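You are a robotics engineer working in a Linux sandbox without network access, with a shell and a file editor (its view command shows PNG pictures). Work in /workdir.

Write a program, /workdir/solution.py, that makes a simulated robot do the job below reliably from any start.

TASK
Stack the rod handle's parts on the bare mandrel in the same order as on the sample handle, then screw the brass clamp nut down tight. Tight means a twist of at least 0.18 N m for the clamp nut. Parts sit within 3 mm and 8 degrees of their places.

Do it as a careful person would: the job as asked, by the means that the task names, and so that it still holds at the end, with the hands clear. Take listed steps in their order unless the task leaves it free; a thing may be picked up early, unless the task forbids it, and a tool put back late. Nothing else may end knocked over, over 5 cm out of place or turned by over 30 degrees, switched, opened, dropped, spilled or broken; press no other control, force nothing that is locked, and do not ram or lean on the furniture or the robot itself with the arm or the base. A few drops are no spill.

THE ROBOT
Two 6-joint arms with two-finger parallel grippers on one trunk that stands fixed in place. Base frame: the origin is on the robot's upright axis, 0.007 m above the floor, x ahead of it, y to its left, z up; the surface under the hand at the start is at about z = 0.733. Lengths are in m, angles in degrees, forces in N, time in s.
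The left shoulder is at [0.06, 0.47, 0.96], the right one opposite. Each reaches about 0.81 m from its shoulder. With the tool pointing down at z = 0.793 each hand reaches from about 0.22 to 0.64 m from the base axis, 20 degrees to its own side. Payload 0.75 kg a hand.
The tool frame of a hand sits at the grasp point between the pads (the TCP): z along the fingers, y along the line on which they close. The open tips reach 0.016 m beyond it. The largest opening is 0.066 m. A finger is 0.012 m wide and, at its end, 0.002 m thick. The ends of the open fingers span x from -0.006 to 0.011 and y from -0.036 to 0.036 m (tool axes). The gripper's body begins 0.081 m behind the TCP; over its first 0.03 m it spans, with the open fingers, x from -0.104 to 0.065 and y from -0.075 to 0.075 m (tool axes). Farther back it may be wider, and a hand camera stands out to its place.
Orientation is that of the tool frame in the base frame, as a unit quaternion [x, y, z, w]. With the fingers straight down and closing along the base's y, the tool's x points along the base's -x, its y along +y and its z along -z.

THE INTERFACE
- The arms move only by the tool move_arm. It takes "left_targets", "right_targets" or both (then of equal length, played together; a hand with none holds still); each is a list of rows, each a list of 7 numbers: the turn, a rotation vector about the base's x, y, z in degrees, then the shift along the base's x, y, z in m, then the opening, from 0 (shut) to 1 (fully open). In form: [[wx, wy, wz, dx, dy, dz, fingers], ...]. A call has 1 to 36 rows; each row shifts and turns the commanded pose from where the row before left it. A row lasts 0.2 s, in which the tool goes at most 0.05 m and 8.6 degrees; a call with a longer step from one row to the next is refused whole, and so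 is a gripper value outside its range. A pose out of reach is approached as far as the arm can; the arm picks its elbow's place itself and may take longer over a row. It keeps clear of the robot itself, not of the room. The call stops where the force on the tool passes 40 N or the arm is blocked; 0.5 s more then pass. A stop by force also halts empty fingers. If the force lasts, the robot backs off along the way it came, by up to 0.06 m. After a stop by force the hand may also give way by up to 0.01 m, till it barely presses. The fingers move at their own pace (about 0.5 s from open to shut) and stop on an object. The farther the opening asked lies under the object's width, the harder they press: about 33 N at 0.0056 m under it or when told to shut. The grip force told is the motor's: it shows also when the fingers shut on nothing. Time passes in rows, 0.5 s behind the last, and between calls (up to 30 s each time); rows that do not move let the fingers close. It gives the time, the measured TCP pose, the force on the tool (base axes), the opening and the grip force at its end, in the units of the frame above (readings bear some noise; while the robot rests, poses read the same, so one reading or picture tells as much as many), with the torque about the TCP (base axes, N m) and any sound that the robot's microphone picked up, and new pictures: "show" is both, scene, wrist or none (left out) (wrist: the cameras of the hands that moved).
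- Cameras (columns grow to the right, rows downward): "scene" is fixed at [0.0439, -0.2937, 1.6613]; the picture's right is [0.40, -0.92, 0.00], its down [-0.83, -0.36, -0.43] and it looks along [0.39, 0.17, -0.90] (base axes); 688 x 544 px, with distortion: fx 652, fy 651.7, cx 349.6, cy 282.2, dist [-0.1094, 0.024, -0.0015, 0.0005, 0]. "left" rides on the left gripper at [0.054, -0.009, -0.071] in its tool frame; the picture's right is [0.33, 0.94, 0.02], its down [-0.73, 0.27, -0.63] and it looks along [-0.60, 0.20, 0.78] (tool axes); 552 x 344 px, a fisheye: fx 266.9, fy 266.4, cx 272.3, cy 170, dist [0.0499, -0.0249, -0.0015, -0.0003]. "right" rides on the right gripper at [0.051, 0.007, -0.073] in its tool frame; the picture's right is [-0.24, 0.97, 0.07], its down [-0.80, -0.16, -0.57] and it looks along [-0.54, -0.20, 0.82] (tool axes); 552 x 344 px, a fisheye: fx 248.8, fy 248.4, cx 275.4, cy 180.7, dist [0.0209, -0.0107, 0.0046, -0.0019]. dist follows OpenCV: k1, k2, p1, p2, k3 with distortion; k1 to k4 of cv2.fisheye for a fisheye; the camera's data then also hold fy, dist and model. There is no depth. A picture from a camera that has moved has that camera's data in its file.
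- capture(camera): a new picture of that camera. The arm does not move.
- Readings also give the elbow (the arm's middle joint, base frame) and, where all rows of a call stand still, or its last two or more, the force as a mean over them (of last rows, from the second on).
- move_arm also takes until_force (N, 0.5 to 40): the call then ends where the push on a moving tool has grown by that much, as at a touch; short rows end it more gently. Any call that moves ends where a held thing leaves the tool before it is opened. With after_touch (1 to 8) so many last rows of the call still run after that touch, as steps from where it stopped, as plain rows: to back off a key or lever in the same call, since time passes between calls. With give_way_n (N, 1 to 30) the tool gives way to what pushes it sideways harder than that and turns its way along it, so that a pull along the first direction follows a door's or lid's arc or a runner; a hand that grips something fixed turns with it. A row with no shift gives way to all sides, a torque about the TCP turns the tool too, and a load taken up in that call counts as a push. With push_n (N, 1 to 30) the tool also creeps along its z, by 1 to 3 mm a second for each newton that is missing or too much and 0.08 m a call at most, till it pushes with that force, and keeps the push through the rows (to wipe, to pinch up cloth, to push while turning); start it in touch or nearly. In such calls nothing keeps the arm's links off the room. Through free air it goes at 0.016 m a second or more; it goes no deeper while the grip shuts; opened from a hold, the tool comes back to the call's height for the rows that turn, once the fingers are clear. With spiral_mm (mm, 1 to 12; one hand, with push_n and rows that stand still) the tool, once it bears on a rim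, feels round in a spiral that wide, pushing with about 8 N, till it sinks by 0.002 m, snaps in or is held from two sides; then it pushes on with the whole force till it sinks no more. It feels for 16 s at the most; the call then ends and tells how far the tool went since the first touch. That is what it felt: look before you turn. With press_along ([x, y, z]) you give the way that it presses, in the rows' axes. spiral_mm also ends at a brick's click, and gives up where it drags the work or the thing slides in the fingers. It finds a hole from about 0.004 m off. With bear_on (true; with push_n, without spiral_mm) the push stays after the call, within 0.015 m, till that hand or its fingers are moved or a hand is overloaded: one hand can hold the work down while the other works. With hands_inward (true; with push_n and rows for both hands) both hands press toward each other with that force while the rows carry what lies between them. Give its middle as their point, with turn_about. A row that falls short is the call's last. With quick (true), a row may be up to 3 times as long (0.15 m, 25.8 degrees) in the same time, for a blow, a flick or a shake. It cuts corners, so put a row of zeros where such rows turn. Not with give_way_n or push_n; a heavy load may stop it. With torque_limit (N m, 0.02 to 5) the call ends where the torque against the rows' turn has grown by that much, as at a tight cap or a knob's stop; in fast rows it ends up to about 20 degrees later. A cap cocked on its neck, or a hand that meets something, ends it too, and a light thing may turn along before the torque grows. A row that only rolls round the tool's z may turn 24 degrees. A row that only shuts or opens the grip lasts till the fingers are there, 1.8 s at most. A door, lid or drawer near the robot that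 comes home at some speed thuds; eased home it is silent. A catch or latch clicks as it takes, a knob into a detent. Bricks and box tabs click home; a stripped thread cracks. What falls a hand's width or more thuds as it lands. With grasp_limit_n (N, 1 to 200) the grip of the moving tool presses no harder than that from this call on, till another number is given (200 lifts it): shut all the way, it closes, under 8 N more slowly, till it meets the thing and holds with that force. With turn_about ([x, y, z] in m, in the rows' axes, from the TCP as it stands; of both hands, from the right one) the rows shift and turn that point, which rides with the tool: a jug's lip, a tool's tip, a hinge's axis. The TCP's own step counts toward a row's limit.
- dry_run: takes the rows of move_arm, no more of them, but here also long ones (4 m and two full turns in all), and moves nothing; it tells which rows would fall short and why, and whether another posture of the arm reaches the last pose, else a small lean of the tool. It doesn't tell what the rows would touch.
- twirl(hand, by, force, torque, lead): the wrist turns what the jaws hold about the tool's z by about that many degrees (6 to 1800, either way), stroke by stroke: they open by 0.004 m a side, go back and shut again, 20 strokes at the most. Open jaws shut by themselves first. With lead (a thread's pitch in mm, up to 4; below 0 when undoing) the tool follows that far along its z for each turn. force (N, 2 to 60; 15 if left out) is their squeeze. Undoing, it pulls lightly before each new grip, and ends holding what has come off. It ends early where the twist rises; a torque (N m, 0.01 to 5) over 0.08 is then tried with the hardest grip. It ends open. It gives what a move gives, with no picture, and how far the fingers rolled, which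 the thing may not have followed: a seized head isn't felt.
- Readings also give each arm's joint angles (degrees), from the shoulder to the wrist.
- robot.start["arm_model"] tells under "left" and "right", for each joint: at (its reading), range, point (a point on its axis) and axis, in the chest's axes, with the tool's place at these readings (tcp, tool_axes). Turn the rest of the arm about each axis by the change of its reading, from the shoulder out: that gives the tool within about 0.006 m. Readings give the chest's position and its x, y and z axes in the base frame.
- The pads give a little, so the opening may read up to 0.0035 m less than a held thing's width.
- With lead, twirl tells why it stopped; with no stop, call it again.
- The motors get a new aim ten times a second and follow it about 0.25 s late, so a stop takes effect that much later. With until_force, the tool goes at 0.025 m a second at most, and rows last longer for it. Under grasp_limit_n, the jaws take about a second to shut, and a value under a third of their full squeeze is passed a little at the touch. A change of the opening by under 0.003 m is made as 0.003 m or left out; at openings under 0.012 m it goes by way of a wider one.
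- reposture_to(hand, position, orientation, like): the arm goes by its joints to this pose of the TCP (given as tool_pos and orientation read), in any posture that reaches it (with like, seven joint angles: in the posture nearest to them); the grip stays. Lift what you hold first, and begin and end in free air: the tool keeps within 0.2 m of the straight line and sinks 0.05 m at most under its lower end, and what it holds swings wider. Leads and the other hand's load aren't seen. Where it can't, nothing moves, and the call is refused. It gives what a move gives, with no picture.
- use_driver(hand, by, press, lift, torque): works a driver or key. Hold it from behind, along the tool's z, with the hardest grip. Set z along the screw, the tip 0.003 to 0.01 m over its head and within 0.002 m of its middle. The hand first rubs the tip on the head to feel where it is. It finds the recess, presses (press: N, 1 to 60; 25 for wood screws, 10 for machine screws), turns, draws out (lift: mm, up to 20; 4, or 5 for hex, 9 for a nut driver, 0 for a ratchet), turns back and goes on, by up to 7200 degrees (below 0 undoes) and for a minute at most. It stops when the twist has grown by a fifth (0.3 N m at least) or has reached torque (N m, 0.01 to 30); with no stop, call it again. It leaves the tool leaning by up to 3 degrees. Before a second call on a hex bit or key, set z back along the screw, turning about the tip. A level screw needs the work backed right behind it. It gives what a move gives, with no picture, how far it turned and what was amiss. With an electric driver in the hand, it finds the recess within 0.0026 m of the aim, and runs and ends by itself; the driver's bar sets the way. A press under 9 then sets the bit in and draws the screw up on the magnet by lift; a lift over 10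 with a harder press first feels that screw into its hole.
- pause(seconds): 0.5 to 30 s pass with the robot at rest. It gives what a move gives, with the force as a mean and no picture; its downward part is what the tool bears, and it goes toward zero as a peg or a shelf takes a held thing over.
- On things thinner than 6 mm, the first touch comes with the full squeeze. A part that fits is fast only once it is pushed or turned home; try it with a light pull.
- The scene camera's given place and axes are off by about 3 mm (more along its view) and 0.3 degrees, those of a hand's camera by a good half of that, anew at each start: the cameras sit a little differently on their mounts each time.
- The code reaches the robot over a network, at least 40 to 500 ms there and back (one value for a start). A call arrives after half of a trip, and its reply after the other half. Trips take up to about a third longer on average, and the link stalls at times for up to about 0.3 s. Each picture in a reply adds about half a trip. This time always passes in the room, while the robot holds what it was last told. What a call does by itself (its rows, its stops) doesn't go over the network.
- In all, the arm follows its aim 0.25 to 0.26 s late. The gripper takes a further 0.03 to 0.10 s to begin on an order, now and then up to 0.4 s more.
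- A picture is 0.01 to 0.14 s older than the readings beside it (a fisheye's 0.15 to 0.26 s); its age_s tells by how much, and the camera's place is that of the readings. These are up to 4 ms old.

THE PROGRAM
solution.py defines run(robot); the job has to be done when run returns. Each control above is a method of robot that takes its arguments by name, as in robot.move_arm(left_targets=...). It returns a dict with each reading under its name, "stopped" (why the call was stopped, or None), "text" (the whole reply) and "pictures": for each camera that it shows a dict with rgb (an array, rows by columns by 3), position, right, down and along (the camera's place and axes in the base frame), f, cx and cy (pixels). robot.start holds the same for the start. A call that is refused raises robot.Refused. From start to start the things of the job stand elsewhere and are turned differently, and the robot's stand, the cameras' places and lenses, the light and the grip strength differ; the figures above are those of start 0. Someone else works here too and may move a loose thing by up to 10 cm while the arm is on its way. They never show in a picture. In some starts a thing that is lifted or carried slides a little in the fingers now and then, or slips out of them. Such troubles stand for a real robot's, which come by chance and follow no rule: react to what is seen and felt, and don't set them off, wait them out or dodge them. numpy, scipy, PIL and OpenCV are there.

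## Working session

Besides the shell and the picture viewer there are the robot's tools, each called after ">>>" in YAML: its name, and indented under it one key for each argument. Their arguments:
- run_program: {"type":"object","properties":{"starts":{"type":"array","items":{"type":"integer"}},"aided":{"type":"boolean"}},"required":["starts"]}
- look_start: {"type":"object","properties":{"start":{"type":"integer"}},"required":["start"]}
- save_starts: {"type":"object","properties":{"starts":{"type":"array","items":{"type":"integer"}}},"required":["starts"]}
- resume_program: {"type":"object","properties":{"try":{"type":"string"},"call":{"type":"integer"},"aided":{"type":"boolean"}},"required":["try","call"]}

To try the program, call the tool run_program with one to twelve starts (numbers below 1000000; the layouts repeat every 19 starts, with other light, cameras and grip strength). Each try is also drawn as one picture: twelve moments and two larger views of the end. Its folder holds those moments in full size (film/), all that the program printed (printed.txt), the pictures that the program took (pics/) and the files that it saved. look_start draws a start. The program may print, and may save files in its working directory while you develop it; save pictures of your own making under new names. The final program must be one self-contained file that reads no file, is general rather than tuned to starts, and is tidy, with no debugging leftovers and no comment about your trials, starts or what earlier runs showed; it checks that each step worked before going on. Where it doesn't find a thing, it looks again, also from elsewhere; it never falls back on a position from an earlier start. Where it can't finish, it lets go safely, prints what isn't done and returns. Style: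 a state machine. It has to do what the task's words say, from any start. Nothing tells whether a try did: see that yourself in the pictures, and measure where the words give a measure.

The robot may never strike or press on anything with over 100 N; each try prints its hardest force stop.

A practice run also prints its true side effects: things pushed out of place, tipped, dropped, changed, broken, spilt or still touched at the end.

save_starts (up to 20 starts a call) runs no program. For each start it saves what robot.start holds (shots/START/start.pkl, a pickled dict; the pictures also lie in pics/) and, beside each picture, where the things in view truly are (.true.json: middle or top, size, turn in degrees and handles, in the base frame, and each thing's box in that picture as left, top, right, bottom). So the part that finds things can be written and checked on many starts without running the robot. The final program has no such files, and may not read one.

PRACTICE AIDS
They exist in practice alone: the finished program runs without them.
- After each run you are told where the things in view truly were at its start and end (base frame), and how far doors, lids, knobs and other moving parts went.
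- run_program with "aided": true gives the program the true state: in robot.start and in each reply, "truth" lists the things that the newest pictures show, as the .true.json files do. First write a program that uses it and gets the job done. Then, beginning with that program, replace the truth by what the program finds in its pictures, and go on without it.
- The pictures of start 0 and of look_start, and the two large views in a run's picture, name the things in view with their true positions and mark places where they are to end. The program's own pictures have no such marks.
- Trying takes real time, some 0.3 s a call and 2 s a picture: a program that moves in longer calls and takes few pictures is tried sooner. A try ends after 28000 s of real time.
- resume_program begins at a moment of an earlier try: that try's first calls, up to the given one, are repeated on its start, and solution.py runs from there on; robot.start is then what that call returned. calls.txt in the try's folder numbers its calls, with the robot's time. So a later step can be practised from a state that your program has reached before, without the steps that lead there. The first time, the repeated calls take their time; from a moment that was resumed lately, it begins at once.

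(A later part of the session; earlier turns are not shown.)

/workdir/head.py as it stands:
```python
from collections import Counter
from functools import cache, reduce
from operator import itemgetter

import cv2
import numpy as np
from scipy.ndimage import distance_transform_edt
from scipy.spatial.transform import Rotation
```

>>> run_program:
  starts: [37,38]
  aided: true

```text
start 37: the program ran to its end; ended at 1708 s after 666 calls; force stops 0; side effects: none; picture: runs/038_start37/film.png
truly, at the start (base frame, m): mandrel stand middle [0.38, 0.075, 0.852], turned -116.0 degrees; butt ring middle [0.306, -0.086, 0.738], turned -161.0 degrees; trim ring middle [0.269, 0.238, 0.735], turned -49.0 degrees; long cork grip middle [0.301, -0.14, 0.755], turned 99.0 degrees; burl ring middle [0.227, 0.044, 0.737], turned 156.0 degrees; trim ring middle [0.283, 0.045, 0.735], turned -6.0 degrees; rod reel seat middle [0.242, -0.18, 0.761], turned 62.0 degrees; trim ring middle [0.364, -0.171, 0.735], turned 7.0 degrees; short cork grip middle [0.344, 0.19, 0.744], turned -102.0 degrees; burl ring middle [0.362, -0.042, 0.737], turned 88.0 degrees; winding check middle [0.41, -0.047, 0.736], turned -140.0 degrees; clamp nut middle [0.286, 0.128, 0.738], turned -49.0 degrees; lid middle [0.499, 0.041, 0.941], turned -94.0 degrees; sample rod handle middle [0.425, 0.186, 0.853], turned -94.0 degrees; water bottle middle [0.499, 0.041, 0.837], turned -94.0 degrees; soaking tub middle [0.53, -0.111, 0.767], turned -96.0 degrees
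truly, at the end (base frame, m): mandrel stand middle [0.38, 0.075, 0.852], turned -116.0 degrees; butt ring middle [0.38, 0.075, 0.76], turned -74.0 degrees; trim ring middle [0.38, 0.075, 0.771], turned -62.0 degrees; long cork grip middle [0.313, -0.248, 0.745], turned -156.0 degrees; burl ring middle [0.227, 0.044, 0.737], turned 156.0 degrees; trim ring middle [0.282, 0.045, 0.735], turned -8.0 degrees; rod reel seat middle [0.242, -0.18, 0.761], turned 62.0 degrees; trim ring middle [0.364, -0.171, 0.735], turned 7.0 degrees; short cork grip middle [0.344, 0.19, 0.744], turned -102.0 degrees; burl ring middle [0.362, -0.042, 0.737], turned 88.0 degrees; winding check middle [0.41, -0.047, 0.736], turned -140.0 degrees; clamp nut middle [0.286, 0.128, 0.738], turned -49.0 degrees; take-up spool middle [0.456, -0.624, 0.815], turned -26.0 degrees; motor shaft middle [0.477, -0.582, 0.815], turned to -0.0 degrees (shut 0.0, open 360.0); line guide middle [0.548, -0.601, 0.832], slid to 0.0 (shut -0.05, open 0.036)
truly, parts that move: motor shaft turns from 0 (shut) to 360 (open) degrees: -0 at the start, -0 to -0 on the way, -0 at the end; line guide slides from -50 (shut) to 36 (open) mm: 0 at the start, 0 to 0 on the way, 0 at the end; speed dial turns from 0 (shut) to 240 (open) degrees: 0 at the start, 0 to 0 on the way, 0 at the end; drag knob turns from 0 (shut) to 240 (open) degrees: 120 at the start, 120 to 120 on the way, 120 at the end; power switch turns from -12 (shut) to 12 (open) degrees: 12 at the start, 12 to 12 on the way, 12 at the end; jog button slides from 0 (shut) to 4 (open) mm: -0 at the start, -0 to -0 on the way, -0 at the end; run switch turns from -22 (shut) to 22 (open) degrees: -22 at the start, -22 to -22 on the way, -22 at the end
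110 Setback: sabotage
268 Setback: sabotage
282 Setback: the fingers do not get round the long cork
290 Setback: the long cork is not where it was
297 Setback: the long cork is not where it was
303 Setback: the long cork is not where it was
317 Setback: the long cork is not in sight
330 Setback: the long cork is not in sight
336 Setback: the long cork is not where it was
342 Setback: the long cork is not where it was
356 Setback: the long cork is not in sight
360 Setback: the long cork is not where it was
372 Setback: the long cork is not in sight
376 Setback: the long cork is not where it was
381 Setback: the long cork is not where it was
395 Setback: the long cork is not in sight
399 Setback: the long cork is not where it was
411 Setback: the long cork is not in sight
415 Setback: the long cork is not where it was
420 Setback: the long cork is not where it was
434 Setback: the long cork is not in sight
438 Setback: the long cork is not where it was
450 Setback: the long cork is not in sight
456 Setback: the long cork is not where it was
461 Setback: the long cork is not where it was
475 Setback: the long cork is not in sight
479 Setback: the long cork is not where it was
491 Setback: the long cork is not in sight
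495 Setback: the long cork is not where it was
501 Setback: the long cork is not where it was
515 Setback: the long cork is not in sight
519 Setback: the long cork is not where it was
531 Setback: the long cork is not in sight
535 Setback: the long cork is not where it was
542 Setback: the long cork is not where it was
556 Setback: the long cork is not in sight
561 Setback: the long cork is not where it was
573 Setback: the long cork is not in sight
579 Setback: the long cork is not where it was
584 Setback: the long cork is not where it was
598 Setback: the long cork is not in sight
602 Setback: the long cork is not where it was
614 Setback: the long cork is not in sight
619 Setback: the long cork is not where it was
624 Setback: the long cork is not where it was
638 Setback: the long cork is not in sight
642 Setback: the long cork is not where it was
654 Setback: the long cork is not in sight
658 Setback: the long cork is not where it was
663 Setback: the long cork is not where it was
666 Not done: still to be put on the mandrel: blue ring, red ring, burl ring, burl ring, long cork, short cork, reel
666 Not done: the nut is not tight.

start 38: the program ran to its end; ended at 2192 s after 796 calls; force stops 0; side effects: none; picture: runs/038_start38/film.png
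truly, at the start (base frame, m): mandrel stand middle [0.412, -0.026, 0.845], turned -83.0 degrees; butt ring middle [0.222, -0.181, 0.739], turned -4.0 degrees; trim ring middle [0.259, 0.012, 0.737], turned 38.0 degrees; long cork grip middle [0.342, -0.15, 0.755], turned -107.0 degrees; burl ring middle [0.437, -0.159, 0.738], turned 164.0 degrees; trim ring middle [0.332, -0.299, 0.737], turned 5.0 degrees; rod reel seat middle [0.389, -0.217, 0.761], turned 69.0 degrees; trim ring middle [0.331, -0.247, 0.737], turned -32.0 degrees; short cork grip middle [0.28, 0.068, 0.745], turned 4.0 degrees; burl ring middle [0.269, 0.115, 0.738], turned 107.0 degrees; winding check middle [0.323, 0.004, 0.737], turned -147.0 degrees; clamp nut middle [0.312, -0.053, 0.74], turned -22.0 degrees; lid middle [0.541, -0.097, 0.943], turned -94.0 degrees; water bottle middle [0.541, -0.097, 0.839], turned -94.0 degrees; soaking tub middle [0.538, -0.231, 0.768], turned -96.0 degrees; sample rod handle middle [0.409, 0.091, 0.847], turned -101.0 degrees
truly, at the end (base frame, m): mandrel stand middle [0.412, -0.026, 0.845], turned -83.0 degrees; butt ring middle [0.411, -0.026, 0.76], turned -15.0 degrees; trim ring middle [0.259, 0.012, 0.737], turned 38.0 degrees; long cork grip middle [0.39, -0.36, 0.746], turned 8.0 degrees; burl ring middle [0.437, -0.159, 0.738], turned 164.0 degrees; trim ring middle [0.332, -0.299, 0.737], turned 5.0 degrees; rod reel seat middle [0.389, -0.217, 0.761], turned 69.0 degrees; trim ring middle [0.411, -0.026, 0.77], turned -50.0 degrees; short cork grip middle [0.28, 0.068, 0.745], turned 4.0 degrees; burl ring middle [0.269, 0.115, 0.738], turned 107.0 degrees; winding check middle [0.323, 0.004, 0.737], turned -147.0 degrees; clamp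 nut middle [0.312, -0.053, 0.74], turned -22.0 degrees; power switch middle [0.54, -0.562, 0.835], turned to 12.0 degrees (shut -12.0, open 12.0); motor shaft middle [0.488, -0.702, 0.817], turned to -0.0 degrees (shut 0.0, open 360.0); take-up spool middle [0.467, -0.744, 0.817], turned -26.0 degrees; jog button middle [0.541, -0.561, 0.809], slid to -0.0 (shut 0.0, open 0.004)
truly, parts that move: power switch turns from -12 (shut) to 12 (open) degrees: 12 at the start, 12 to 12 on the way, 12 at the end; jog button slides from 0 (shut) to 4 (open) mm: -0 at the start, -0 to -0 on the way, -0 at the end; speed dial turns from 0 (shut) to 240 (open) degrees: 0 at the start, 0 to 0 on the way, 0 at the end; run switch turns from -22 (shut) to 22 (open) degrees: -22 at the start, -22 to -22 on the way, -22 at the end; motor shaft turns from 0 (shut) to 360 (open) degrees: -0 at the start, -0 to -0 on the way, -0 at the end
30 Setback: sabotage
234 Setback: sabotage
241 Setback: the long cork is not where it was
248 Setback: the long cork is not where it was
257 Setback: the long cork is not where it was
272 Setback: the long cork is not in sight
286 Setback: the long cork is not in sight
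298 Setback: the long cork is not in sight
310 Setback: the long cork is not in sight
322 Setback: the long cork is not in sight
334 Setback: the long cork is not in sight
346 Setback: the long cork is not in sight
358 Setback: the long cork is not in sight
370 Setback: the long cork is not in sight
382 Setback: the long cork is not in sight
394 Setback: the long cork is not in sight
406 Setback: the long cork is not in sight
418 Setback: the long cork is not in sight
430 Setback: the long cork is not in sight
442 Setback: the long cork is not in sight
454 Setback: the long cork is not in sight
466 Setback: the long cork is not in sight
478 Setback: the long cork is not in sight
490 Setback: the long cork is not in sight
502 Setback: the long cork is not in sight
514 Setback: the long cork is not in sight
526 Setback: the long cork is not in sight
538 Setback: the long cork is not in sight
550 Setback: the long cork is not in sight
562 Setback: the long cork is not in sight
566 Setback: out of reach
578 Setback: the long cork is not in sight
590 Setback: the long cork is not in sight
602 Setback: the long cork is not in sight
614 Setback: the long cork is not in sight
626 Setback: the long cork is not in sight
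638 Setback: the long cork is not in sight
650 Setback: the long cork is not in sight
662 Setback: the long cork is not in sight
674 Setback: the long cork is not in sight
686 Setback: the long cork is not in sight
698 Setback: the long cork is not in sight
710 Setback: the long cork is not in sight
722 Setback: the long cork is not in sight
734 Setback: the long cork is not in sight
746 Setback: the long cork is not in sight
758 Setback: the long cork is not in sight
770 Setback: the long cork is not in sight
782 Setback: the long cork is not in sight
794 Setback: the long cork is not in sight
796 Not done: still to be put on the mandrel: blue ring, red ring, burl ring, burl ring, long cork, short cork, reel
796 Not done: the nut is not tight.
```

```bash
cd /workdir; wc -l src/*.py head.py dev.py exp.py x_sab.py; cat build.sh; cat nn.sh; cat x_sab.py; cat exp.py
```

```text
   62 src/10_geometry.py
  222 src/20_vision.py
   58 src/22_sample.py
  132 src/25_fit.py
  263 src/28_arm.py
   91 src/30_room.py
  738 src/40_job.py
   13 src/50_run.py
    9 head.py
   26 dev.py
   24 exp.py
   12 x_sab.py
 1650 total
cat head.py src/*.py "$@" > solution.py && python -m py_compile solution.py && wc -l solution.py
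# usage: nn.sh run from to
awk -v a=$2 -v b=$3 '$1>=a&&$1<=b' runs/$1/notes.txt | grep -v -E "trail|Setback: the .* not where" | tr -s ' ' | sed "s/\[ /[/g; s/'//g; s/; the commanded.*//" | cut -c1-130
# practice only: topple each part once
START_SETBACKS=-20; MAX_CALLS=2600
_grasp=Job.grasp; _done=set()
def grasp(self):
    nxt=_grasp(self); n=len(self.stacked)
    if n in _done or self.kind not in SABOTAGE: return nxt
    _done.add(n); arm=self.hand
    spot,way=self.room.free_spot(arm.side,arm.side,0.045,52,0); way=[way[0],SABOTAGE[self.kind]]
    arm.travel(spot+0.085*UP,way,self.ceiling); arm.grip(0.045)
    raise Setback('sabotage')
Job.grasp=grasp
SABOTAGE={'butt ring':80,'long cork':75,'red ring':80,'reel seat':75,'short cork':80,'winding check':88,'clamp nut':88}
import copy,builtins
def _print(*a):
    note(*[str(x)[:90] for x in a]); builtins.print(len(R.log)-1,*[str(x)[:70] for x in a])
def snap(job): return copy.deepcopy({k:v for k,v in vars(job).items() if k not in('robot','arms','room','worker','hand','scene','allowance')}|{'belief':job.allowance.learnt if hasattr(job,'allowance') else None,'arms':{s:{k:v for k,v in vars(a).items() if k not in('robot','reply')} for s,a in job.arms.items()},'worker':getattr(job,'worker',job.hand).side,'hand':job.hand.side})
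def run(robot):
    global R,print
    R=Rec(robot); print=_print; snaps={}
    resumed='STATE' in globals()
    if resumed:
        for s in ('left','right'): robot.start.setdefault('pictures',{}).setdefault(s,{'position':np.zeros(3),'rgb':np.zeros((8,8,3),np.uint8)})
    job=Job(R); state=job.survey; job.setbacks=globals().get('START_SETBACKS',14)
    if resumed:
        for s,a in STATE.pop('arms').items(): vars(job.arms[s]).update(a)
        job.worker,job.hand=job.arms[STATE.pop('worker')],job.arms[STATE.pop('hand')]; STATE.pop('setbacks'); vars(job).update(STATE); job.allowance=Allowance(); job.allowance.belief=job.allowance.learnt=STATE['belief']; state=getattr(job,FIRST); job.axis=UP if job.axis[2]==1 else job.axis
    try:
        while state and job.setbacks<PATIENCE+4 and len(R.log)<globals().get('MAX_CALLS',1800):
            snaps[len(R.log)-1,state.__name__]=snap(job)
            try: state=state()
            except Exception as trouble:
                if not isinstance(trouble,Setback): import traceback; builtins.print('EXC',traceback.format_exc()[:420])
                print("Setback:",trouble); job.setbacks+=1; state=job.recover
        job.report()
    finally:
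        R.save(); pickle.dump(snaps,open('snaps.pkl','wb'))
```

```bash
cd /workdir; cat src/40_job.py
```

```text
# ---------------------------------------------------------------- the job

PARK = {"left": np.array([0.24, 0.54, 1.06]), "right": np.array([0.24, -0.54, 1.06])}
READY, HOVER = 0.012, 0.05  # heights over the mandrel's tip: to feel down from, and to look from
ROOM_TO_GRIP = 0.016
TILTS = 0, 10, 20, 30, -10, -20, -30
RIGHTING = (1, (-32, -20, 0, 20)), (-1, (46, 34, 20, 0))  # tilts for heading towards a fallen part's top, or its foot
LOOKOUTS = (0.3, 0.0), (0.3, -0.2), (0.48, -0.15), (0.3, 0.2), (0.48, 0.15), (0.4, 0.38), (0.4, -0.38)
SAMPLE_VIEWS = (0.19, 0.095, 25), (0.17, 0.085, 29), (0.18, 0.075, 25), (0.16, 0.1, 32)  # height, distance, tilt
NUT_OPENING = 0.046
TIGHT = 0.18  # N m
SURE, FAINT = 0.45, 0.3  # scores of sightings
PATIENCE = 30  # setbacks


def crossing(origins, points):
    """The point nearest to the lines from `origins` through `points`."""
    across = np.array([np.eye(3) - np.outer(d, d) for d in unit(np.array(points) - origins)])
    return np.linalg.solve(across.sum(0), np.einsum("nij,nj->i", across, origins))


class Allowance:
    """Learns from hits and misses how far to aim off the tip."""

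    def __init__(self):
        self.offsets = grid(np.zeros(3), 0.004, 0.00025)
        self.belief = self.learnt = self.bell([0.0003, 0], [0.001, 0.0006])

    def bell(self, middle, spread):
        return np.exp(-0.5 * (((self.offsets[..., :2] - middle[:2]) / spread) ** 2).sum(-1))

    def best(self):
        return self.offsets.reshape(-1, 3)[cv2.GaussianBlur(self.belief, (0, 0), 3).argmax()]

    def renew(self):
        """Forget the misses of an earlier grip, and allow that the new one may be far off."""
        self.belief = self.learnt / self.learnt.max() + 0.02 * self.bell([0, 0], [0.0022, 0.0009])

    def learn(self, offset, hit):
        chance = 0.6 * self.bell(offset, 0.0011)
        self.belief = self.belief * (chance if hit else 1 - chance)
        if hit:
            self.learnt = cv2.GaussianBlur(self.belief, (0, 0), 1.5)


class Job:
    """A state machine: each state is a method that returns the next state."""

    def __init__(self, robot):
        self.robot = robot
        self.arms = {side: Arm(robot, side) for side in SHOULDER}
        self.table, self.scale = 0.738, 0.955
        self.order, self.stacked = [], []
        self.sightings, self.misses = [], []  # (score, kind, foot) of parts seen; places where the wanted one was not
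        self.things, self.sure = [], SURE  # the sightings taken for true; the score that one needs to be reached for
        self.tried = []  # the places and ways in which the wanted part has been reached for in vain
        self.upset, self.axis = False, UP  # whether the wanted part may have fallen over, and how it has been seen to lie
        self.moved = False  # whether the wanted part has been stood somewhere for the working hand
        self.hand, self.setbacks, self.tight = self.arms["left"], 0, False
        self.sample = self.stand = self.tip = None
        self.allowance, self.seated, self.nut_start = Allowance(), False, 0.0

    @property
    def ceiling(self):
        return self.table + 0.33

    def size(self, kind):
        z, r = outline(kind, self.scale)
        return z[-1], r.max()

    def park(self, arm):
        if np.linalg.norm(arm.aim - PARK[arm.side]) > 0.03:
            arm.travel(PARK[arm.side], (0, 0), self.ceiling, rest=0)

    def take_turn(self, arm, opening=WIDEST):
        """Make this arm the one at work, with the other out of its way."""
        if arm is not self.hand:
            self.park(self.hand)
        self.hand, arm.opening = arm, opening

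    def look(self, arm, around):
        """The hand camera's newest picture, its colours balanced on the table near `around`."""
        view = arm.view()
        view.balance(grid(at_height(around, self.table), 0.08, 0.004))
        return view, Edges(view, self.scale)

    # ------------------------------------------------------------ looking over the table

    def stack_height(self, parts):
        return STACK_BASE * self.scale + sum(self.size(kind)[0] for kind in parts)

    def fixtures(self):
        """The stand and the sample as upright cylinders: (foot, radius, height)."""
        cylinders = [(self.stand, 0.05, 0.021), (self.stand, 0.016, self.stack_height(self.stacked)), (self.stand, 0.007, 0.245),
                     (self.sample, 0.046, 0.021), (self.sample, 0.018, 0.245)]
        return [cylinder for cylinder in cylinders if cylinder[0] is not None]

    def unbarred(self, kind, feet):
        """Those of `feet` where this kind of thing has not been looked for in vain."""
        for missed, foot in self.misses:
            feet = feet[apart(feet, foot) >= 0.04 * (missed == kind)]
        return feet

    def spot_stand(self, view, feet):
        edges, options = Edges(view, self.scale), []
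        for score, foot in view.search("stand", self.unbarred("stand", feet[::2, ::2]), self.scale, 0.15):
            foot, _, agree = edges.fit("stand", foot, UP, lean=1e-3, spreads=(4, 3, 2, 2, 1, 1))
            options.append((score + agree - abs(foot[2] - self.table) / 0.2, agree, foot))
        merit, agree, foot = max(options, key=first, default=(0, 0, None))
        if merit > 0.5:
            self.stand = view.sighted(foot, self.table)
            if view is self.scene and not self.order and agree > 0.6:
                self.scale *= (view.pos[2] - self.table) / (view.pos[2] - foot[2])

    def spot_sample(self, view, feet, least=0.45):
        for _, self.sample in view.search("sample", self.unbarred("sample", feet[::2, ::2]), self.scale, least):
            return True
        return False

    def spot_parts(self, view, feet, kinds):
        """Sightings (score, kind, foot) in a view, merged with the earlier ones whose place is not shown empty."""
        taken = np.zeros_like(view.bare)
        for cylinder in self.fixtures():
            view.cover(taken, *cylinder)

        def within(mask, kind, foot):
            return view.pick(mask, view.project(foot + outline(kind, self.scale)[0][[0, -1]].mean() * UP)) > 0

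        found = [(score, kind, foot) for kind in kinds for score, foot in view.search(kind, feet, self.scale, 0.15)
                 if kind in BYSTANDERS or not within(taken, kind, foot)]
        earlier = [(0.97 * score, kind, foot) for score, kind, foot in self.sightings
                   if kind in kinds and not (view is self.scene and within(view.bare, kind, foot))]
        pool, merged = found + earlier if view is self.scene else earlier + found, []
        for _, kind, foot in pool:
            same = [other for other in pool if other[1] == kind and apart(other[2], foot) < 0.02]
            if same[0][2] is foot:
                merged.append((max(map(first, same)), kind, foot))
        return merged

    def spot_fallen(self, view, feet):
        """Take what newly hides the table for the wanted part, however it lies."""
        hidden = view.pick(np.float32(self.scene.bare > view.bare), view.project(feet + 0.012 * UP))
        hidden = cv2.GaussianBlur(hidden * (1 - view.share("table", feet[..., None, :] + 0.012 * UP)), (0, 0), 6)
        note("   fallen", feet.reshape(-1, 3)[hidden.argmax()] * 1000, round(hidden.max(), 2))
        if hidden.max() > 0.15:
            self.sightings.append((0.7, self.kind, feet.reshape(-1, 3)[hidden.argmax()]))

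    def take_stock(self, view, feet):
        """Note what a view shows among `feet`, and decide anew which thing stands where."""
        if view is self.scene or self.stand is None:
            self.spot_stand(view, feet)
        if view is self.scene or self.sample is None:
            self.spot_sample(view, feet)
        unseen = Counter([*STOCK, NUT, *BYSTANDERS]) - Counter(self.stacked)
        self.sightings, self.things = self.spot_parts(view, feet, unseen), []
        missed = {kind for kind, _ in self.misses} & set(self.order[len(self.stacked):][:1])
        for score, kind, foot in sorted(self.sightings, key=lambda sighting: -sighting[0] * (1 + (sighting[1] in missed))):
            barred = [f for _, _, f in self.things] + [f for k, f in self.misses if k == kind]
            if unseen[kind] and score > 0.25 and all(apart(foot, f) > 0.02 for f in barred):
                unseen[kind] -= 1
                self.things.append((score, kind, foot))
        cylinders = self.fixtures() + [(foot, *self.size(kind)[::-1]) for _, kind, foot in self.things if kind in LOOSE]
        for _, kind, foot in self.things:
            cylinders += [(foot + [x, y, 0], radius, height) for x, y, radius, height in np.array(BYSTANDERS.get(kind, ())) / 1000]
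        self.room = Room(self.scene, self.table, [(*foot[:2], radius, self.table + height) for foot, radius, height in cylinders])

    def places(self, kind):
        things = self.things + [(1, "stand", self.stand), (1, "sample", self.sample)]
        return [foot for score, seen, foot in things if seen == kind and foot is not None and score > self.sure]

    def survey(self):
        """Move both arms aside and look the table over."""
        for arm in self.arms.values():
            self.park(arm)
        view, feet = View(self.robot.capture(camera="scene")["pictures"]["scene"]), grid(BENCH + self.table * UP, BENCH_REACH, 0.002)
        view.balance(grid(BENCH + self.table * UP, (0.15, 0.25), 0.01))
        if self.upset:
            self.spot_fallen(view, feet)
        self.scene, self.axis = view, UP
        self.take_stock(view, feet)
        for self.kind in ("stand", "sample"):
            if not self.places(self.kind):
                return self.search
        if self.tip is None or apart(self.tip, self.stand + self.stand_to_tip) > 0.012:
            if not self.stacked:
                return self.inspect_mandrel
            self.tip, self.soles = self.stand + self.stand_to_tip, []
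            self.way = self.posture(self.tip)
        if NUT in self.stacked:
            return self.reach_nut
        return self.choose if self.order else self.read_sample

    def register(self, view):
        """Shift a hand camera's view so that it agrees with the known places of things."""
        errors = [known - foot for _, kind, known in self.things if kind in LOOSE
                  for _, foot in view.search(kind, grid(known, 0.046, 0.002), self.scale, 0.5)[:1]]
        view.pos = view.pos + np.median(errors or [0], 0)
        return view

    def search(self):
        """Look for the wanted thing with the hand cameras. Failing that, try faint sightings, and then the old places again."""
        last = [foot[:2] for kind, foot in self.misses if kind == self.kind][-1:]
        for x, y in sorted(LOOKOUTS, key=lambda lookout: sum(apart(lookout, foot) for foot in last)):
            arm, spot = self.arms["left" if y > 0 else "right"], np.array([x, y, self.table])
            self.take_turn(arm)
            arm.travel(at_height(spot, self.ceiling), (bearing(arm.side, spot), 0), self.ceiling, look=True)
            self.take_stock(self.register(self.look(arm, spot)[0]), grid(spot, 0.2, 0.002))
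            note("search", x, y, [(round(s, 2), f[:2] * 1000) for s, k, f in self.things if k == self.kind])
            if self.places(self.kind):
                return self.choose if self.kind in LOOSE else self.survey
        if self.sure == SURE and self.kind in LOOSE:
            self.sure = FAINT
        else:
            self.sure, self.misses = SURE, []
        raise Setback(f"the {self.kind} is not in sight")

    def read_sample(self):
        """Look at the sample handle from the side, till two views agree on the order of its parts."""
        readings = []
        for height, short, tilt in SAMPLE_VIEWS:
            level = self.sample + height * UP
            merit, _, *way, arm = max(((*self.room.grasp(arm.side, level, WIDEST, [tilt], short), arm) for arm in self.arms.values()), key=first)
            self.take_turn(arm)
            arm.travel(level - rot(2, np.radians(way[0])) @ [short, 0, 0], way, self.ceiling, look=True)
            view = self.look(arm, self.sample)[0]
            if not self.spot_sample(view, grid(self.sample, 0.05, 0.002), 0.3):
                continue
            score, order = read_handle(view, self.sample, self.scale)
            note("sample", self.sample * 1000, round(merit, 3), round(score, 2), order == ORDER[:-1] or order)
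            if score > 0.4:
                if order in readings:
                    self.order, self.misses = order + [NUT], []
                    return self.survey
                readings.append(order)
        if not readings:
            self.misses.append(("sample", self.sample))
            self.sample = None
        raise Setback("the sample is hard to read")

    # ------------------------------------------------------------ the mandrel

    def posture(self, tip):
        """The most upright way in which the working hand can reach the tip with its elbow well bent."""
        side = self.worker.side
        ways = [(bearing(side, tip), tilt) for tilt in range(45)]
        return next((way for way in ways if stretch(side, tip + READY * UP, self.plumb.T @ attitude(*way)) < 0.585), ways[-1])

    def hover(self, contact, axes, height=HOVER):
        """Swing the working hand down to `height` over the pose of contact, and take a picture."""
        arm = self.worker
        low = contact + 0.02 * UP
        high, there = (swung(arm.side, p, within_reach(arm.side, p, axes), rise)
                       for p, rise in ((low + 0.008 * UP, height + 0.02), (low, height - 0.02)))
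        poses = [(*high, 0.03), (*there, 0.025)]
        if apart(arm.pos, contact) < 0.03:
            arm.play(arm.trace([(*swung(arm.side, arm.aim, arm.aim_axes, 0.06), 0.015), *poses]), look=True)
        else:
            arm.travel(high[0], self.way, self.ceiling, poses, look=True)

    def find_foot(self, view, edges, near, reach=0.05):
        """Where the stand's foot is in a hand camera's view, or None."""
        for _, foot in view.search("stand", grid(at_height(near, self.table), reach, 0.003), self.scale, 0.15)[:1]:
            foot, _, agree = edges.fit("stand", foot, UP, lean=0.01)
            if agree > 0.35:
                return foot
        return None

    @staticmethod
    def fit_tip(edges, near, reach, kind="tip"):
        """The tip's place, within `reach` of `near` and at its height."""
        _, tip = edges.slide(kind, near, UP, grid(np.zeros(3), reach, 0.0003))
        return edges.fit(kind, tip, UP, lean=1e-4, rise=1e-5, spreads=(1, 1, 0.8))[0]

    def inspect_mandrel(self):
        """Find the tip and the true vertical by looking at the mandrel from three places."""
        tip = self.stand + MANDREL * self.scale * UP
        arm = self.worker = min(self.arms.values(), key=lambda a: apart(SHOULDER[a.side], tip))
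        self.take_turn(arm)
        self.tip, self.plumb = None, arm.level
        self.way = self.posture(tip)
        self.hover(tip, arm.level.T @ attitude(*self.way))
< truncated lines 284-455 >
...1])))
            foot, _, agree = Edges(view, self.scale).follow(self.kind, at_height(self.target, table) + to_foot, self.axis, 0.008)
            note("   touch", touched, round((table - self.target[2]) * 1000, 1), (foot - to_foot - self.target) * 1000, round(agree, 2))
            if not (touched and self.convincing(agree)) or np.ptp([foot[2] - to_foot[2], table, self.target[2]]) > 0.013:
                raise Setback(f"the fingers do not get round the {self.kind}")
            self.target = view.sighted(foot, table + to_foot[2]) - to_foot
            off = (self.grasp_point(arm, self.target) - arm.pos) @ rot(2, np.radians(arm.way[0]))
            note("      off", off * 1000, round(arm.push, 1))
            if abs(off[0]) < 0.0025 and abs(off[1]) < 0.004:
                break
        arm.grip(0.0, look=True, grasp_limit_n=15 if self.kind == "butt ring" else 60)
        axes = arm.level @ arm.axes
        self.held = (foot - arm.pos) @ axes * [1, 0, 1] + [0, arm.middle, 0], self.axis @ axes
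        if not self.find_held(arm):
            arm.grip(2 * radius + ROOM_TO_GRIP)
            raise Setback(f"the {self.kind} was not caught")
        if self.axis is UP:
            foot = arm.view().sighted(arm.pos + axes @ self.held[0], arm.pos[2])
            self.seat = (foot - arm.pos) @ axes  # its foot, taken as level with the fingertips
            arm.middle = self.seat[1]
        self.tried, self.sightings = [], [sighting for sighting in self.sightings if apart(sighting[2], self.chosen) > 0.02]
        arm.lift(0.075, rest=0)
        return self.thread if self.axis is UP and arm is self.worker and arm.way[1] == self.way[1] else self.put_down

    def find_held(self, arm):
        """Measure anew how the part sits between the fingers. Returns whether it is there."""
        if abs(arm.width + 0.002 - 2 * self.size(self.kind)[1]) > 0.005:
            note("   width", arm.width)
            return False
        axes, edges = arm.level @ arm.axes, Edges(arm.view(), self.scale)
        foot, axis, agree = edges.follow(self.kind, arm.pos + axes @ self.held[0], axes @ self.held[1], 0.004)
        self.held = (foot - arm.pos) @ axes, axis @ axes
        note("   held", self.held[0] * 1000, np.degrees(axis[:2]), round(agree, 2), arm.width)
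        return self.convincing(agree)

    def off_centre(self):
        """How far the held part's axis lies from the middle of the pads."""
        return abs((self.seat + self.held[1] * min(self.size(self.kind)[0] / 2, 0.02))[0])

    def put_down(self):
        """Stand the held part, as upright as the hand can get it, on a free spot where it can be taken the way it needs to be."""
        arm, (height, radius) = self.hand, self.size(self.kind)
        tilt = np.degrees(np.arctan2(*-self.held[1][::2]))
        taker, taker_tilt = (self.worker, self.way[1]) if abs(tilt) < 100 else (arm, -32)
        spot, way = self.room.free_spot(arm.side, taker.side, 2 * radius + ROOM_TO_GRIP, np.clip(tilt, -32, 52), taker_tilt)
        note("   put down", spot[:2] * 1000, np.round(way), round(tilt))
        arm.travel(spot + 0.06 * UP, way, self.ceiling)
        arm.go(spot + (0.02 if self.axis is UP else 0.045) * UP)
        arm.sink(spot[2] - 0.02)
        arm.grip(2 * radius + ROOM_TO_GRIP)
        arm.lift(height + 0.02, rest=0)
        self.moved, self.upset = True, self.axis is not UP
        self.misses = [miss for miss in self.misses if apart(miss[1], spot) > 0.045]
        return self.survey

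    # ------------------------------------------------------------ threading a part on

    @property
    def sole(self):
        return np.median(self.soles[-7:] or 0.0)

    def carrying_pose(self):
        """The reading at which the held part stands plumb on the tip."""
        arm, axes = self.worker, attitude(*self.way)
        axes = swing_onto(axes @ self.held[1], UP) @ axes
        sight = axes @ (self.seat - arm.eye)
        return self.tip + self.stray - axes @ self.seat + sight * self.sole / sight[2], self.plumb.T @ axes

    def follow_held(self):
        """Allow for the part's having slid in the fingers. Returns how far it has."""
        before = self.held[0]
        if not self.find_held(self.worker):
            raise Setback(f"the {self.kind} has slipped")
        slid = self.held[0] - before
        if np.linalg.norm(np.cross(slid, unit(before - self.worker.eye))) < 0.0007:
            return 0.0
        self.seat = self.seat + slid
        note("   SLID", slid * 1000)
        return np.linalg.norm(slid)

    def below_tip(self, height):
        """The way from the tip down the rod to this height over the table."""
        return self.rod * (height / self.rod[2] - 1)

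    def follow_tip(self):
        """Allow for the stand's having moved. Unless its foot or the stack bears the old place out, the tip has to show clearly."""
        view, edges = self.look(self.worker, self.tip)
        foot = self.find_foot(view, edges, self.tip)
        guesses = [self.tip] + ([] if foot is None else [view.sighted(foot, self.table) + self.rod])
        for kind in self.stacked[-1:]:
            down = self.below_tip(self.stack_height(self.stacked[:-1]))
            score, top = edges.slide(kind, self.tip + down, UP, grid(np.zeros(3), 0.012, 0.0006))
            guesses += [top - down] * (score > 0.25)
        tips = np.array([self.fit_tip(edges, guess, 0.0015) for guess in guesses])
        near = apart(tips[:, None], np.array(guesses)) < 0.002
        clear = edges.score("tip", self.tip, UP, tips - self.tip) + 0.1 * near.sum(1) + 0.05 * near[:, 0]
        note("   tip", (tips[clear.argmax()] - self.tip) * 1000 * (clear.max() > 0.5), ((np.array(guesses[1:] or guesses) - self.tip)[:, :2] * 1000).ravel(), foot is None, round(clear.max(), 2))
        if clear.max() > 0.5:
            self.tip = tips[clear.argmax()]
        elif all(apart(guess, self.tip) > 0.003 for guess in guesses[1:]):
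            self.tip = None
            raise Setback("the stand is not where it was")

    def feel_for_tip(self, offset, depth):
        """Lower the held part at this offset from the tip. Returns whether it was stopped short of `depth`, and where."""
        arm, ahead = self.worker, rot(2, np.radians(self.way[0]))
        self.hover(*self.carrying_pose())
        self.follow_held()
        if (attitude(*self.way) @ self.held[1])[2] < np.cos(np.radians(9)) or self.off_centre() > 0.0065:
            raise Setback(f"the {self.kind} sits askew in the fingers")
        self.follow_tip()
        contact, axes = self.carrying_pose()
        goal = contact + ahead @ offset
        arm.go(goal + READY * UP, within_reach(arm.side, goal + READY * UP, axes))
        for _ in range(6):
            if self.soles and arm.pos[2] > goal[2] + 0.004 and arm.push < 6.5:
                arm.go(at_height(goal + 0.2 * (arm.pos - goal), arm.pos[2] - 0.003), rest=1)
        stopped = arm.press(goal[2] - depth, 0.009)
        reached = (arm.pos - contact) @ ahead
        arm.shrug(0.007 * stopped, look=True)
        note("  ", "STOPPED" if stopped else "IN", reached * 1000, "drop", round(self.sole * 1000, 1))
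        return stopped, reached

    def thread(self):
        """Get the rod into the held part's bore. The first part is set on the tip off its bore, to feel the height."""
        self.worker.level = self.plumb
        self.allowance.renew()
        for _ in range(10):
            if self.soles:
                stopped, reached = self.feel_for_tip(self.allowance.best(), 0.012 if self.kind == NUT else min(0.006 + self.size(self.kind)[0] / 4, 0.014))
                self.allowance.learn(reached, reached[2] < -0.0035)
                if reached[2] < -0.0045 and stopped == (self.kind == NUT):
                    return self.release
            else:
                stopped, reached = self.feel_for_tip([0, 0.005, 0], 0.014)
            if stopped and (reached[2] > -0.0035 or not self.soles):
                self.soles.append(self.sole + reached[2])
        self.tip = None
        raise Setback(f"the {self.kind} does not go on")

    def release(self):
        """Let go of the part, so that it slides down the rod, and see that it is on it."""
        arm, (height, radius) = self.worker, self.size(self.kind)
        if self.follow_held() > 0.003:
            return self.thread
        arm.grip(2 * radius + 0.012)
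        self.hover(*self.carrying_pose())
        view, stack = self.look(arm, self.tip)[0], self.stack_height(self.stacked)

        def shows(kind, top):
            return view.share(OUTLINES[kind][-1][2], self.tip + self.below_tip(top) + circle(12) * 0.009)

        old, new = shows(["stand", *self.stacked][-1], stack), max(shows(self.kind, foot + height) for foot in np.linspace(stack, self.rod[2], 25))
        note("   top", round(old, 2), round(new, 2))
        if old > new + 0.4:
            raise Setback(f"the {self.kind} is not on the stack")
        self.stacked.append(self.kind)
        self.moved, self.upset, self.sure = False, False, SURE
        return self.survey

    # ------------------------------------------------------------ the nut

    def find_nut(self, *guesses):
        """Measure where the nut's foot is. Returns the middle of its rim in the tool frame."""
        arm = self.worker
        edges = Edges(arm.view(), self.scale)
        foot, _, agree = max((edges.follow(NUT, guess, UP, 0.012) for guess in (self.nut, *guesses)), key=itemgetter(2))
        note("   nut", (foot - self.tip) * 1000, (foot - arm.pos) * 1000, round(agree, 2))
        if agree < 0.4 or abs(foot[2] - self.nut[2]) > 0.018:
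            raise Setback("the nut is not in sight")
        self.nut, self.tip = foot, at_height(foot, self.tip[2])
        return (foot + outline(NUT, self.scale)[0].mean() * UP - arm.pos) @ arm.level @ arm.axes

    def reach_nut(self):
        """Bring the open fingers down round the nut. Seen from opposite sides, it shows where the wrist's axis is."""
        arm = self.worker
        self.take_turn(arm, NUT_OPENING)
        arm.level = self.plumb
        self.way, self.nut = self.posture(self.tip), self.tip - 0.012 * UP
        axes = self.plumb.T @ attitude(*self.way)
        self.hover(self.tip, axes)
        seen = self.look(arm, self.tip)[0].search(NUT, grid(self.nut, 0.05, 0.002), self.scale, 0.3)
        self.find_nut(*(foot for _, foot in seen[:1]))
        goal = self.tip + self.stray + 0.006 * UP
        arm.go(goal, within_reach(arm.side, goal, axes))
        arm.roll(90, look=True)
        seen = self.find_nut()
        arm.half_turn(-90, look=True)
        carried = self.held[0] + outline(NUT, self.scale)[0].mean() * self.held[1]
        self.hub = at_height((seen + self.find_nut()) / 2, carried[2] + 0.001)  # any deeper, the pads would hook under the rim
        note("hub", self.hub * 1000, arm.middle)
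        arm.roll(0, look=True)
        off = arm.level @ arm.axes @ (self.find_nut() - self.hub)
        arm.go(arm.pos + off + 0.002 * UP)
        return self.tighten if self.seated else self.run_down

    def centre(self):
        """Bring the wrist's axis onto the nut, and the pads level with its rim."""
        arm = self.worker
        for _ in range(5):
            axes, before = arm.level @ arm.axes, arm.pos
            off = self.find_nut() - self.hub
            note("centre", off * 1000, round(arm.push, 1))
            if np.hypot(*off[:2]) < 0.0013 and abs(off[2]) < 0.002:
                break
            if abs(off[1]) > 0.008:
                off[2] = 0.004  # the rim may hang on a pad, and comes off it when the hand sinks
            off = axes @ off
            arm.settle(before[2] + off[2])
            off = off + before - arm.pos
            arm.sidle(0.8 * (off - axes[:, 2] * off[2] / axes[2, 2]), look=True)

    def run_down(self):
        """Spin the nut down with a light grip, till it resists or sinks no farther."""
        arm, heights = self.worker, []
        reach = 400 / max(self.way[1], 4.5)  # a leaning hand can follow the nut only a short way
        recent = int(400 / reach)
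        while len(heights) <= recent or heights[-1] < heights[-1 - recent] - 0.0006:
            arm.roll(-reach, look=True)
            self.centre()
            heights.append(self.nut[2])
            self.nut_start = max(self.nut_start, self.nut[2])
            arm.grip(0.0, grasp_limit_n=7, rest=0)
            try:
                arm.roll(reach, 9, torque_limit=0.07 + 0.002 * self.way[1], rest=1)
            except Halted as stop:
                note("   ", stop)
                if "torque" not in str(stop):
                    raise
                break
            finally:
                arm.let_go(NUT_OPENING)
        self.seated = True
        return self.reach_nut

    def tighten(self):
        """Turn the nut on with a hard grip, till the twist is well over what is asked or the stand slips round."""
        arm, peak = self.worker, 0.0
        ample = 1.5 * TIGHT + 0.45 * np.sin(np.radians(self.way[1]))  # a leaning wrist also feels the stand's rocking
        for _ in range(4):
            arm.sidle(twist=-28, rest=0)
            arm.sidle(twist=4, look=True)
            self.centre()
            arm.grip(0.0, grasp_limit_n=60)
            arm.bear_down(6.5)
            twists = [0.0]
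            while len(twists) < 17 and sum(twists[-3:]) < 3 * ample:
                arm.sidle(twist=3)
                twists.append(arm.twist)
            arm.let_go(NUT_OPENING)
            arm.sidle(twist=27 - 3 * len(twists), rest=0)
            note("tighten", np.round(twists, 2).tolist(), round((self.nut[2] - self.tip[2]) * 1000, 1), loud=True)
            peak = max(peak, *twists)
            if sum(twists[-3:]) >= 3 * ample or peak < TIGHT / 2:
                break
        self.seated = self.tight = peak > TIGHT and self.nut[2] < self.nut_start - 0.003
        if not self.tight:
            raise Setback("the nut is not down tight")
        arm.lift(0.05, rest=0)
        return self.finish

    # ------------------------------------------------------------ setbacks and the end

    def recover(self):
        """Get the hand clear and empty; then begin again from a fresh look, unless too much has gone wrong."""
        arm = self.hand
        if NUT in self.stacked or not arm.holding:
            arm.let_go(max(arm.opening, 0.04))
        if arm.pos[2] < self.ceiling - 0.03:
            arm.lift(0.06, rest=0)
        if arm.holding:
            self.put_down()
            self.upset = True
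        return self.survey if self.setbacks < PATIENCE and not self.tight else self.finish

    def finish(self):
        for arm in self.arms.values():
            self.park(arm)

    def report(self):
        missing = Counter(STOCK + [NUT]) - Counter(self.stacked)
        if missing:
            print("Not done: still to be put on the mandrel:", ", ".join(missing.elements()))
        print("Done: the handle is stacked and the nut is tight." if self.tight else "Not done: the nut is not tight.")
```

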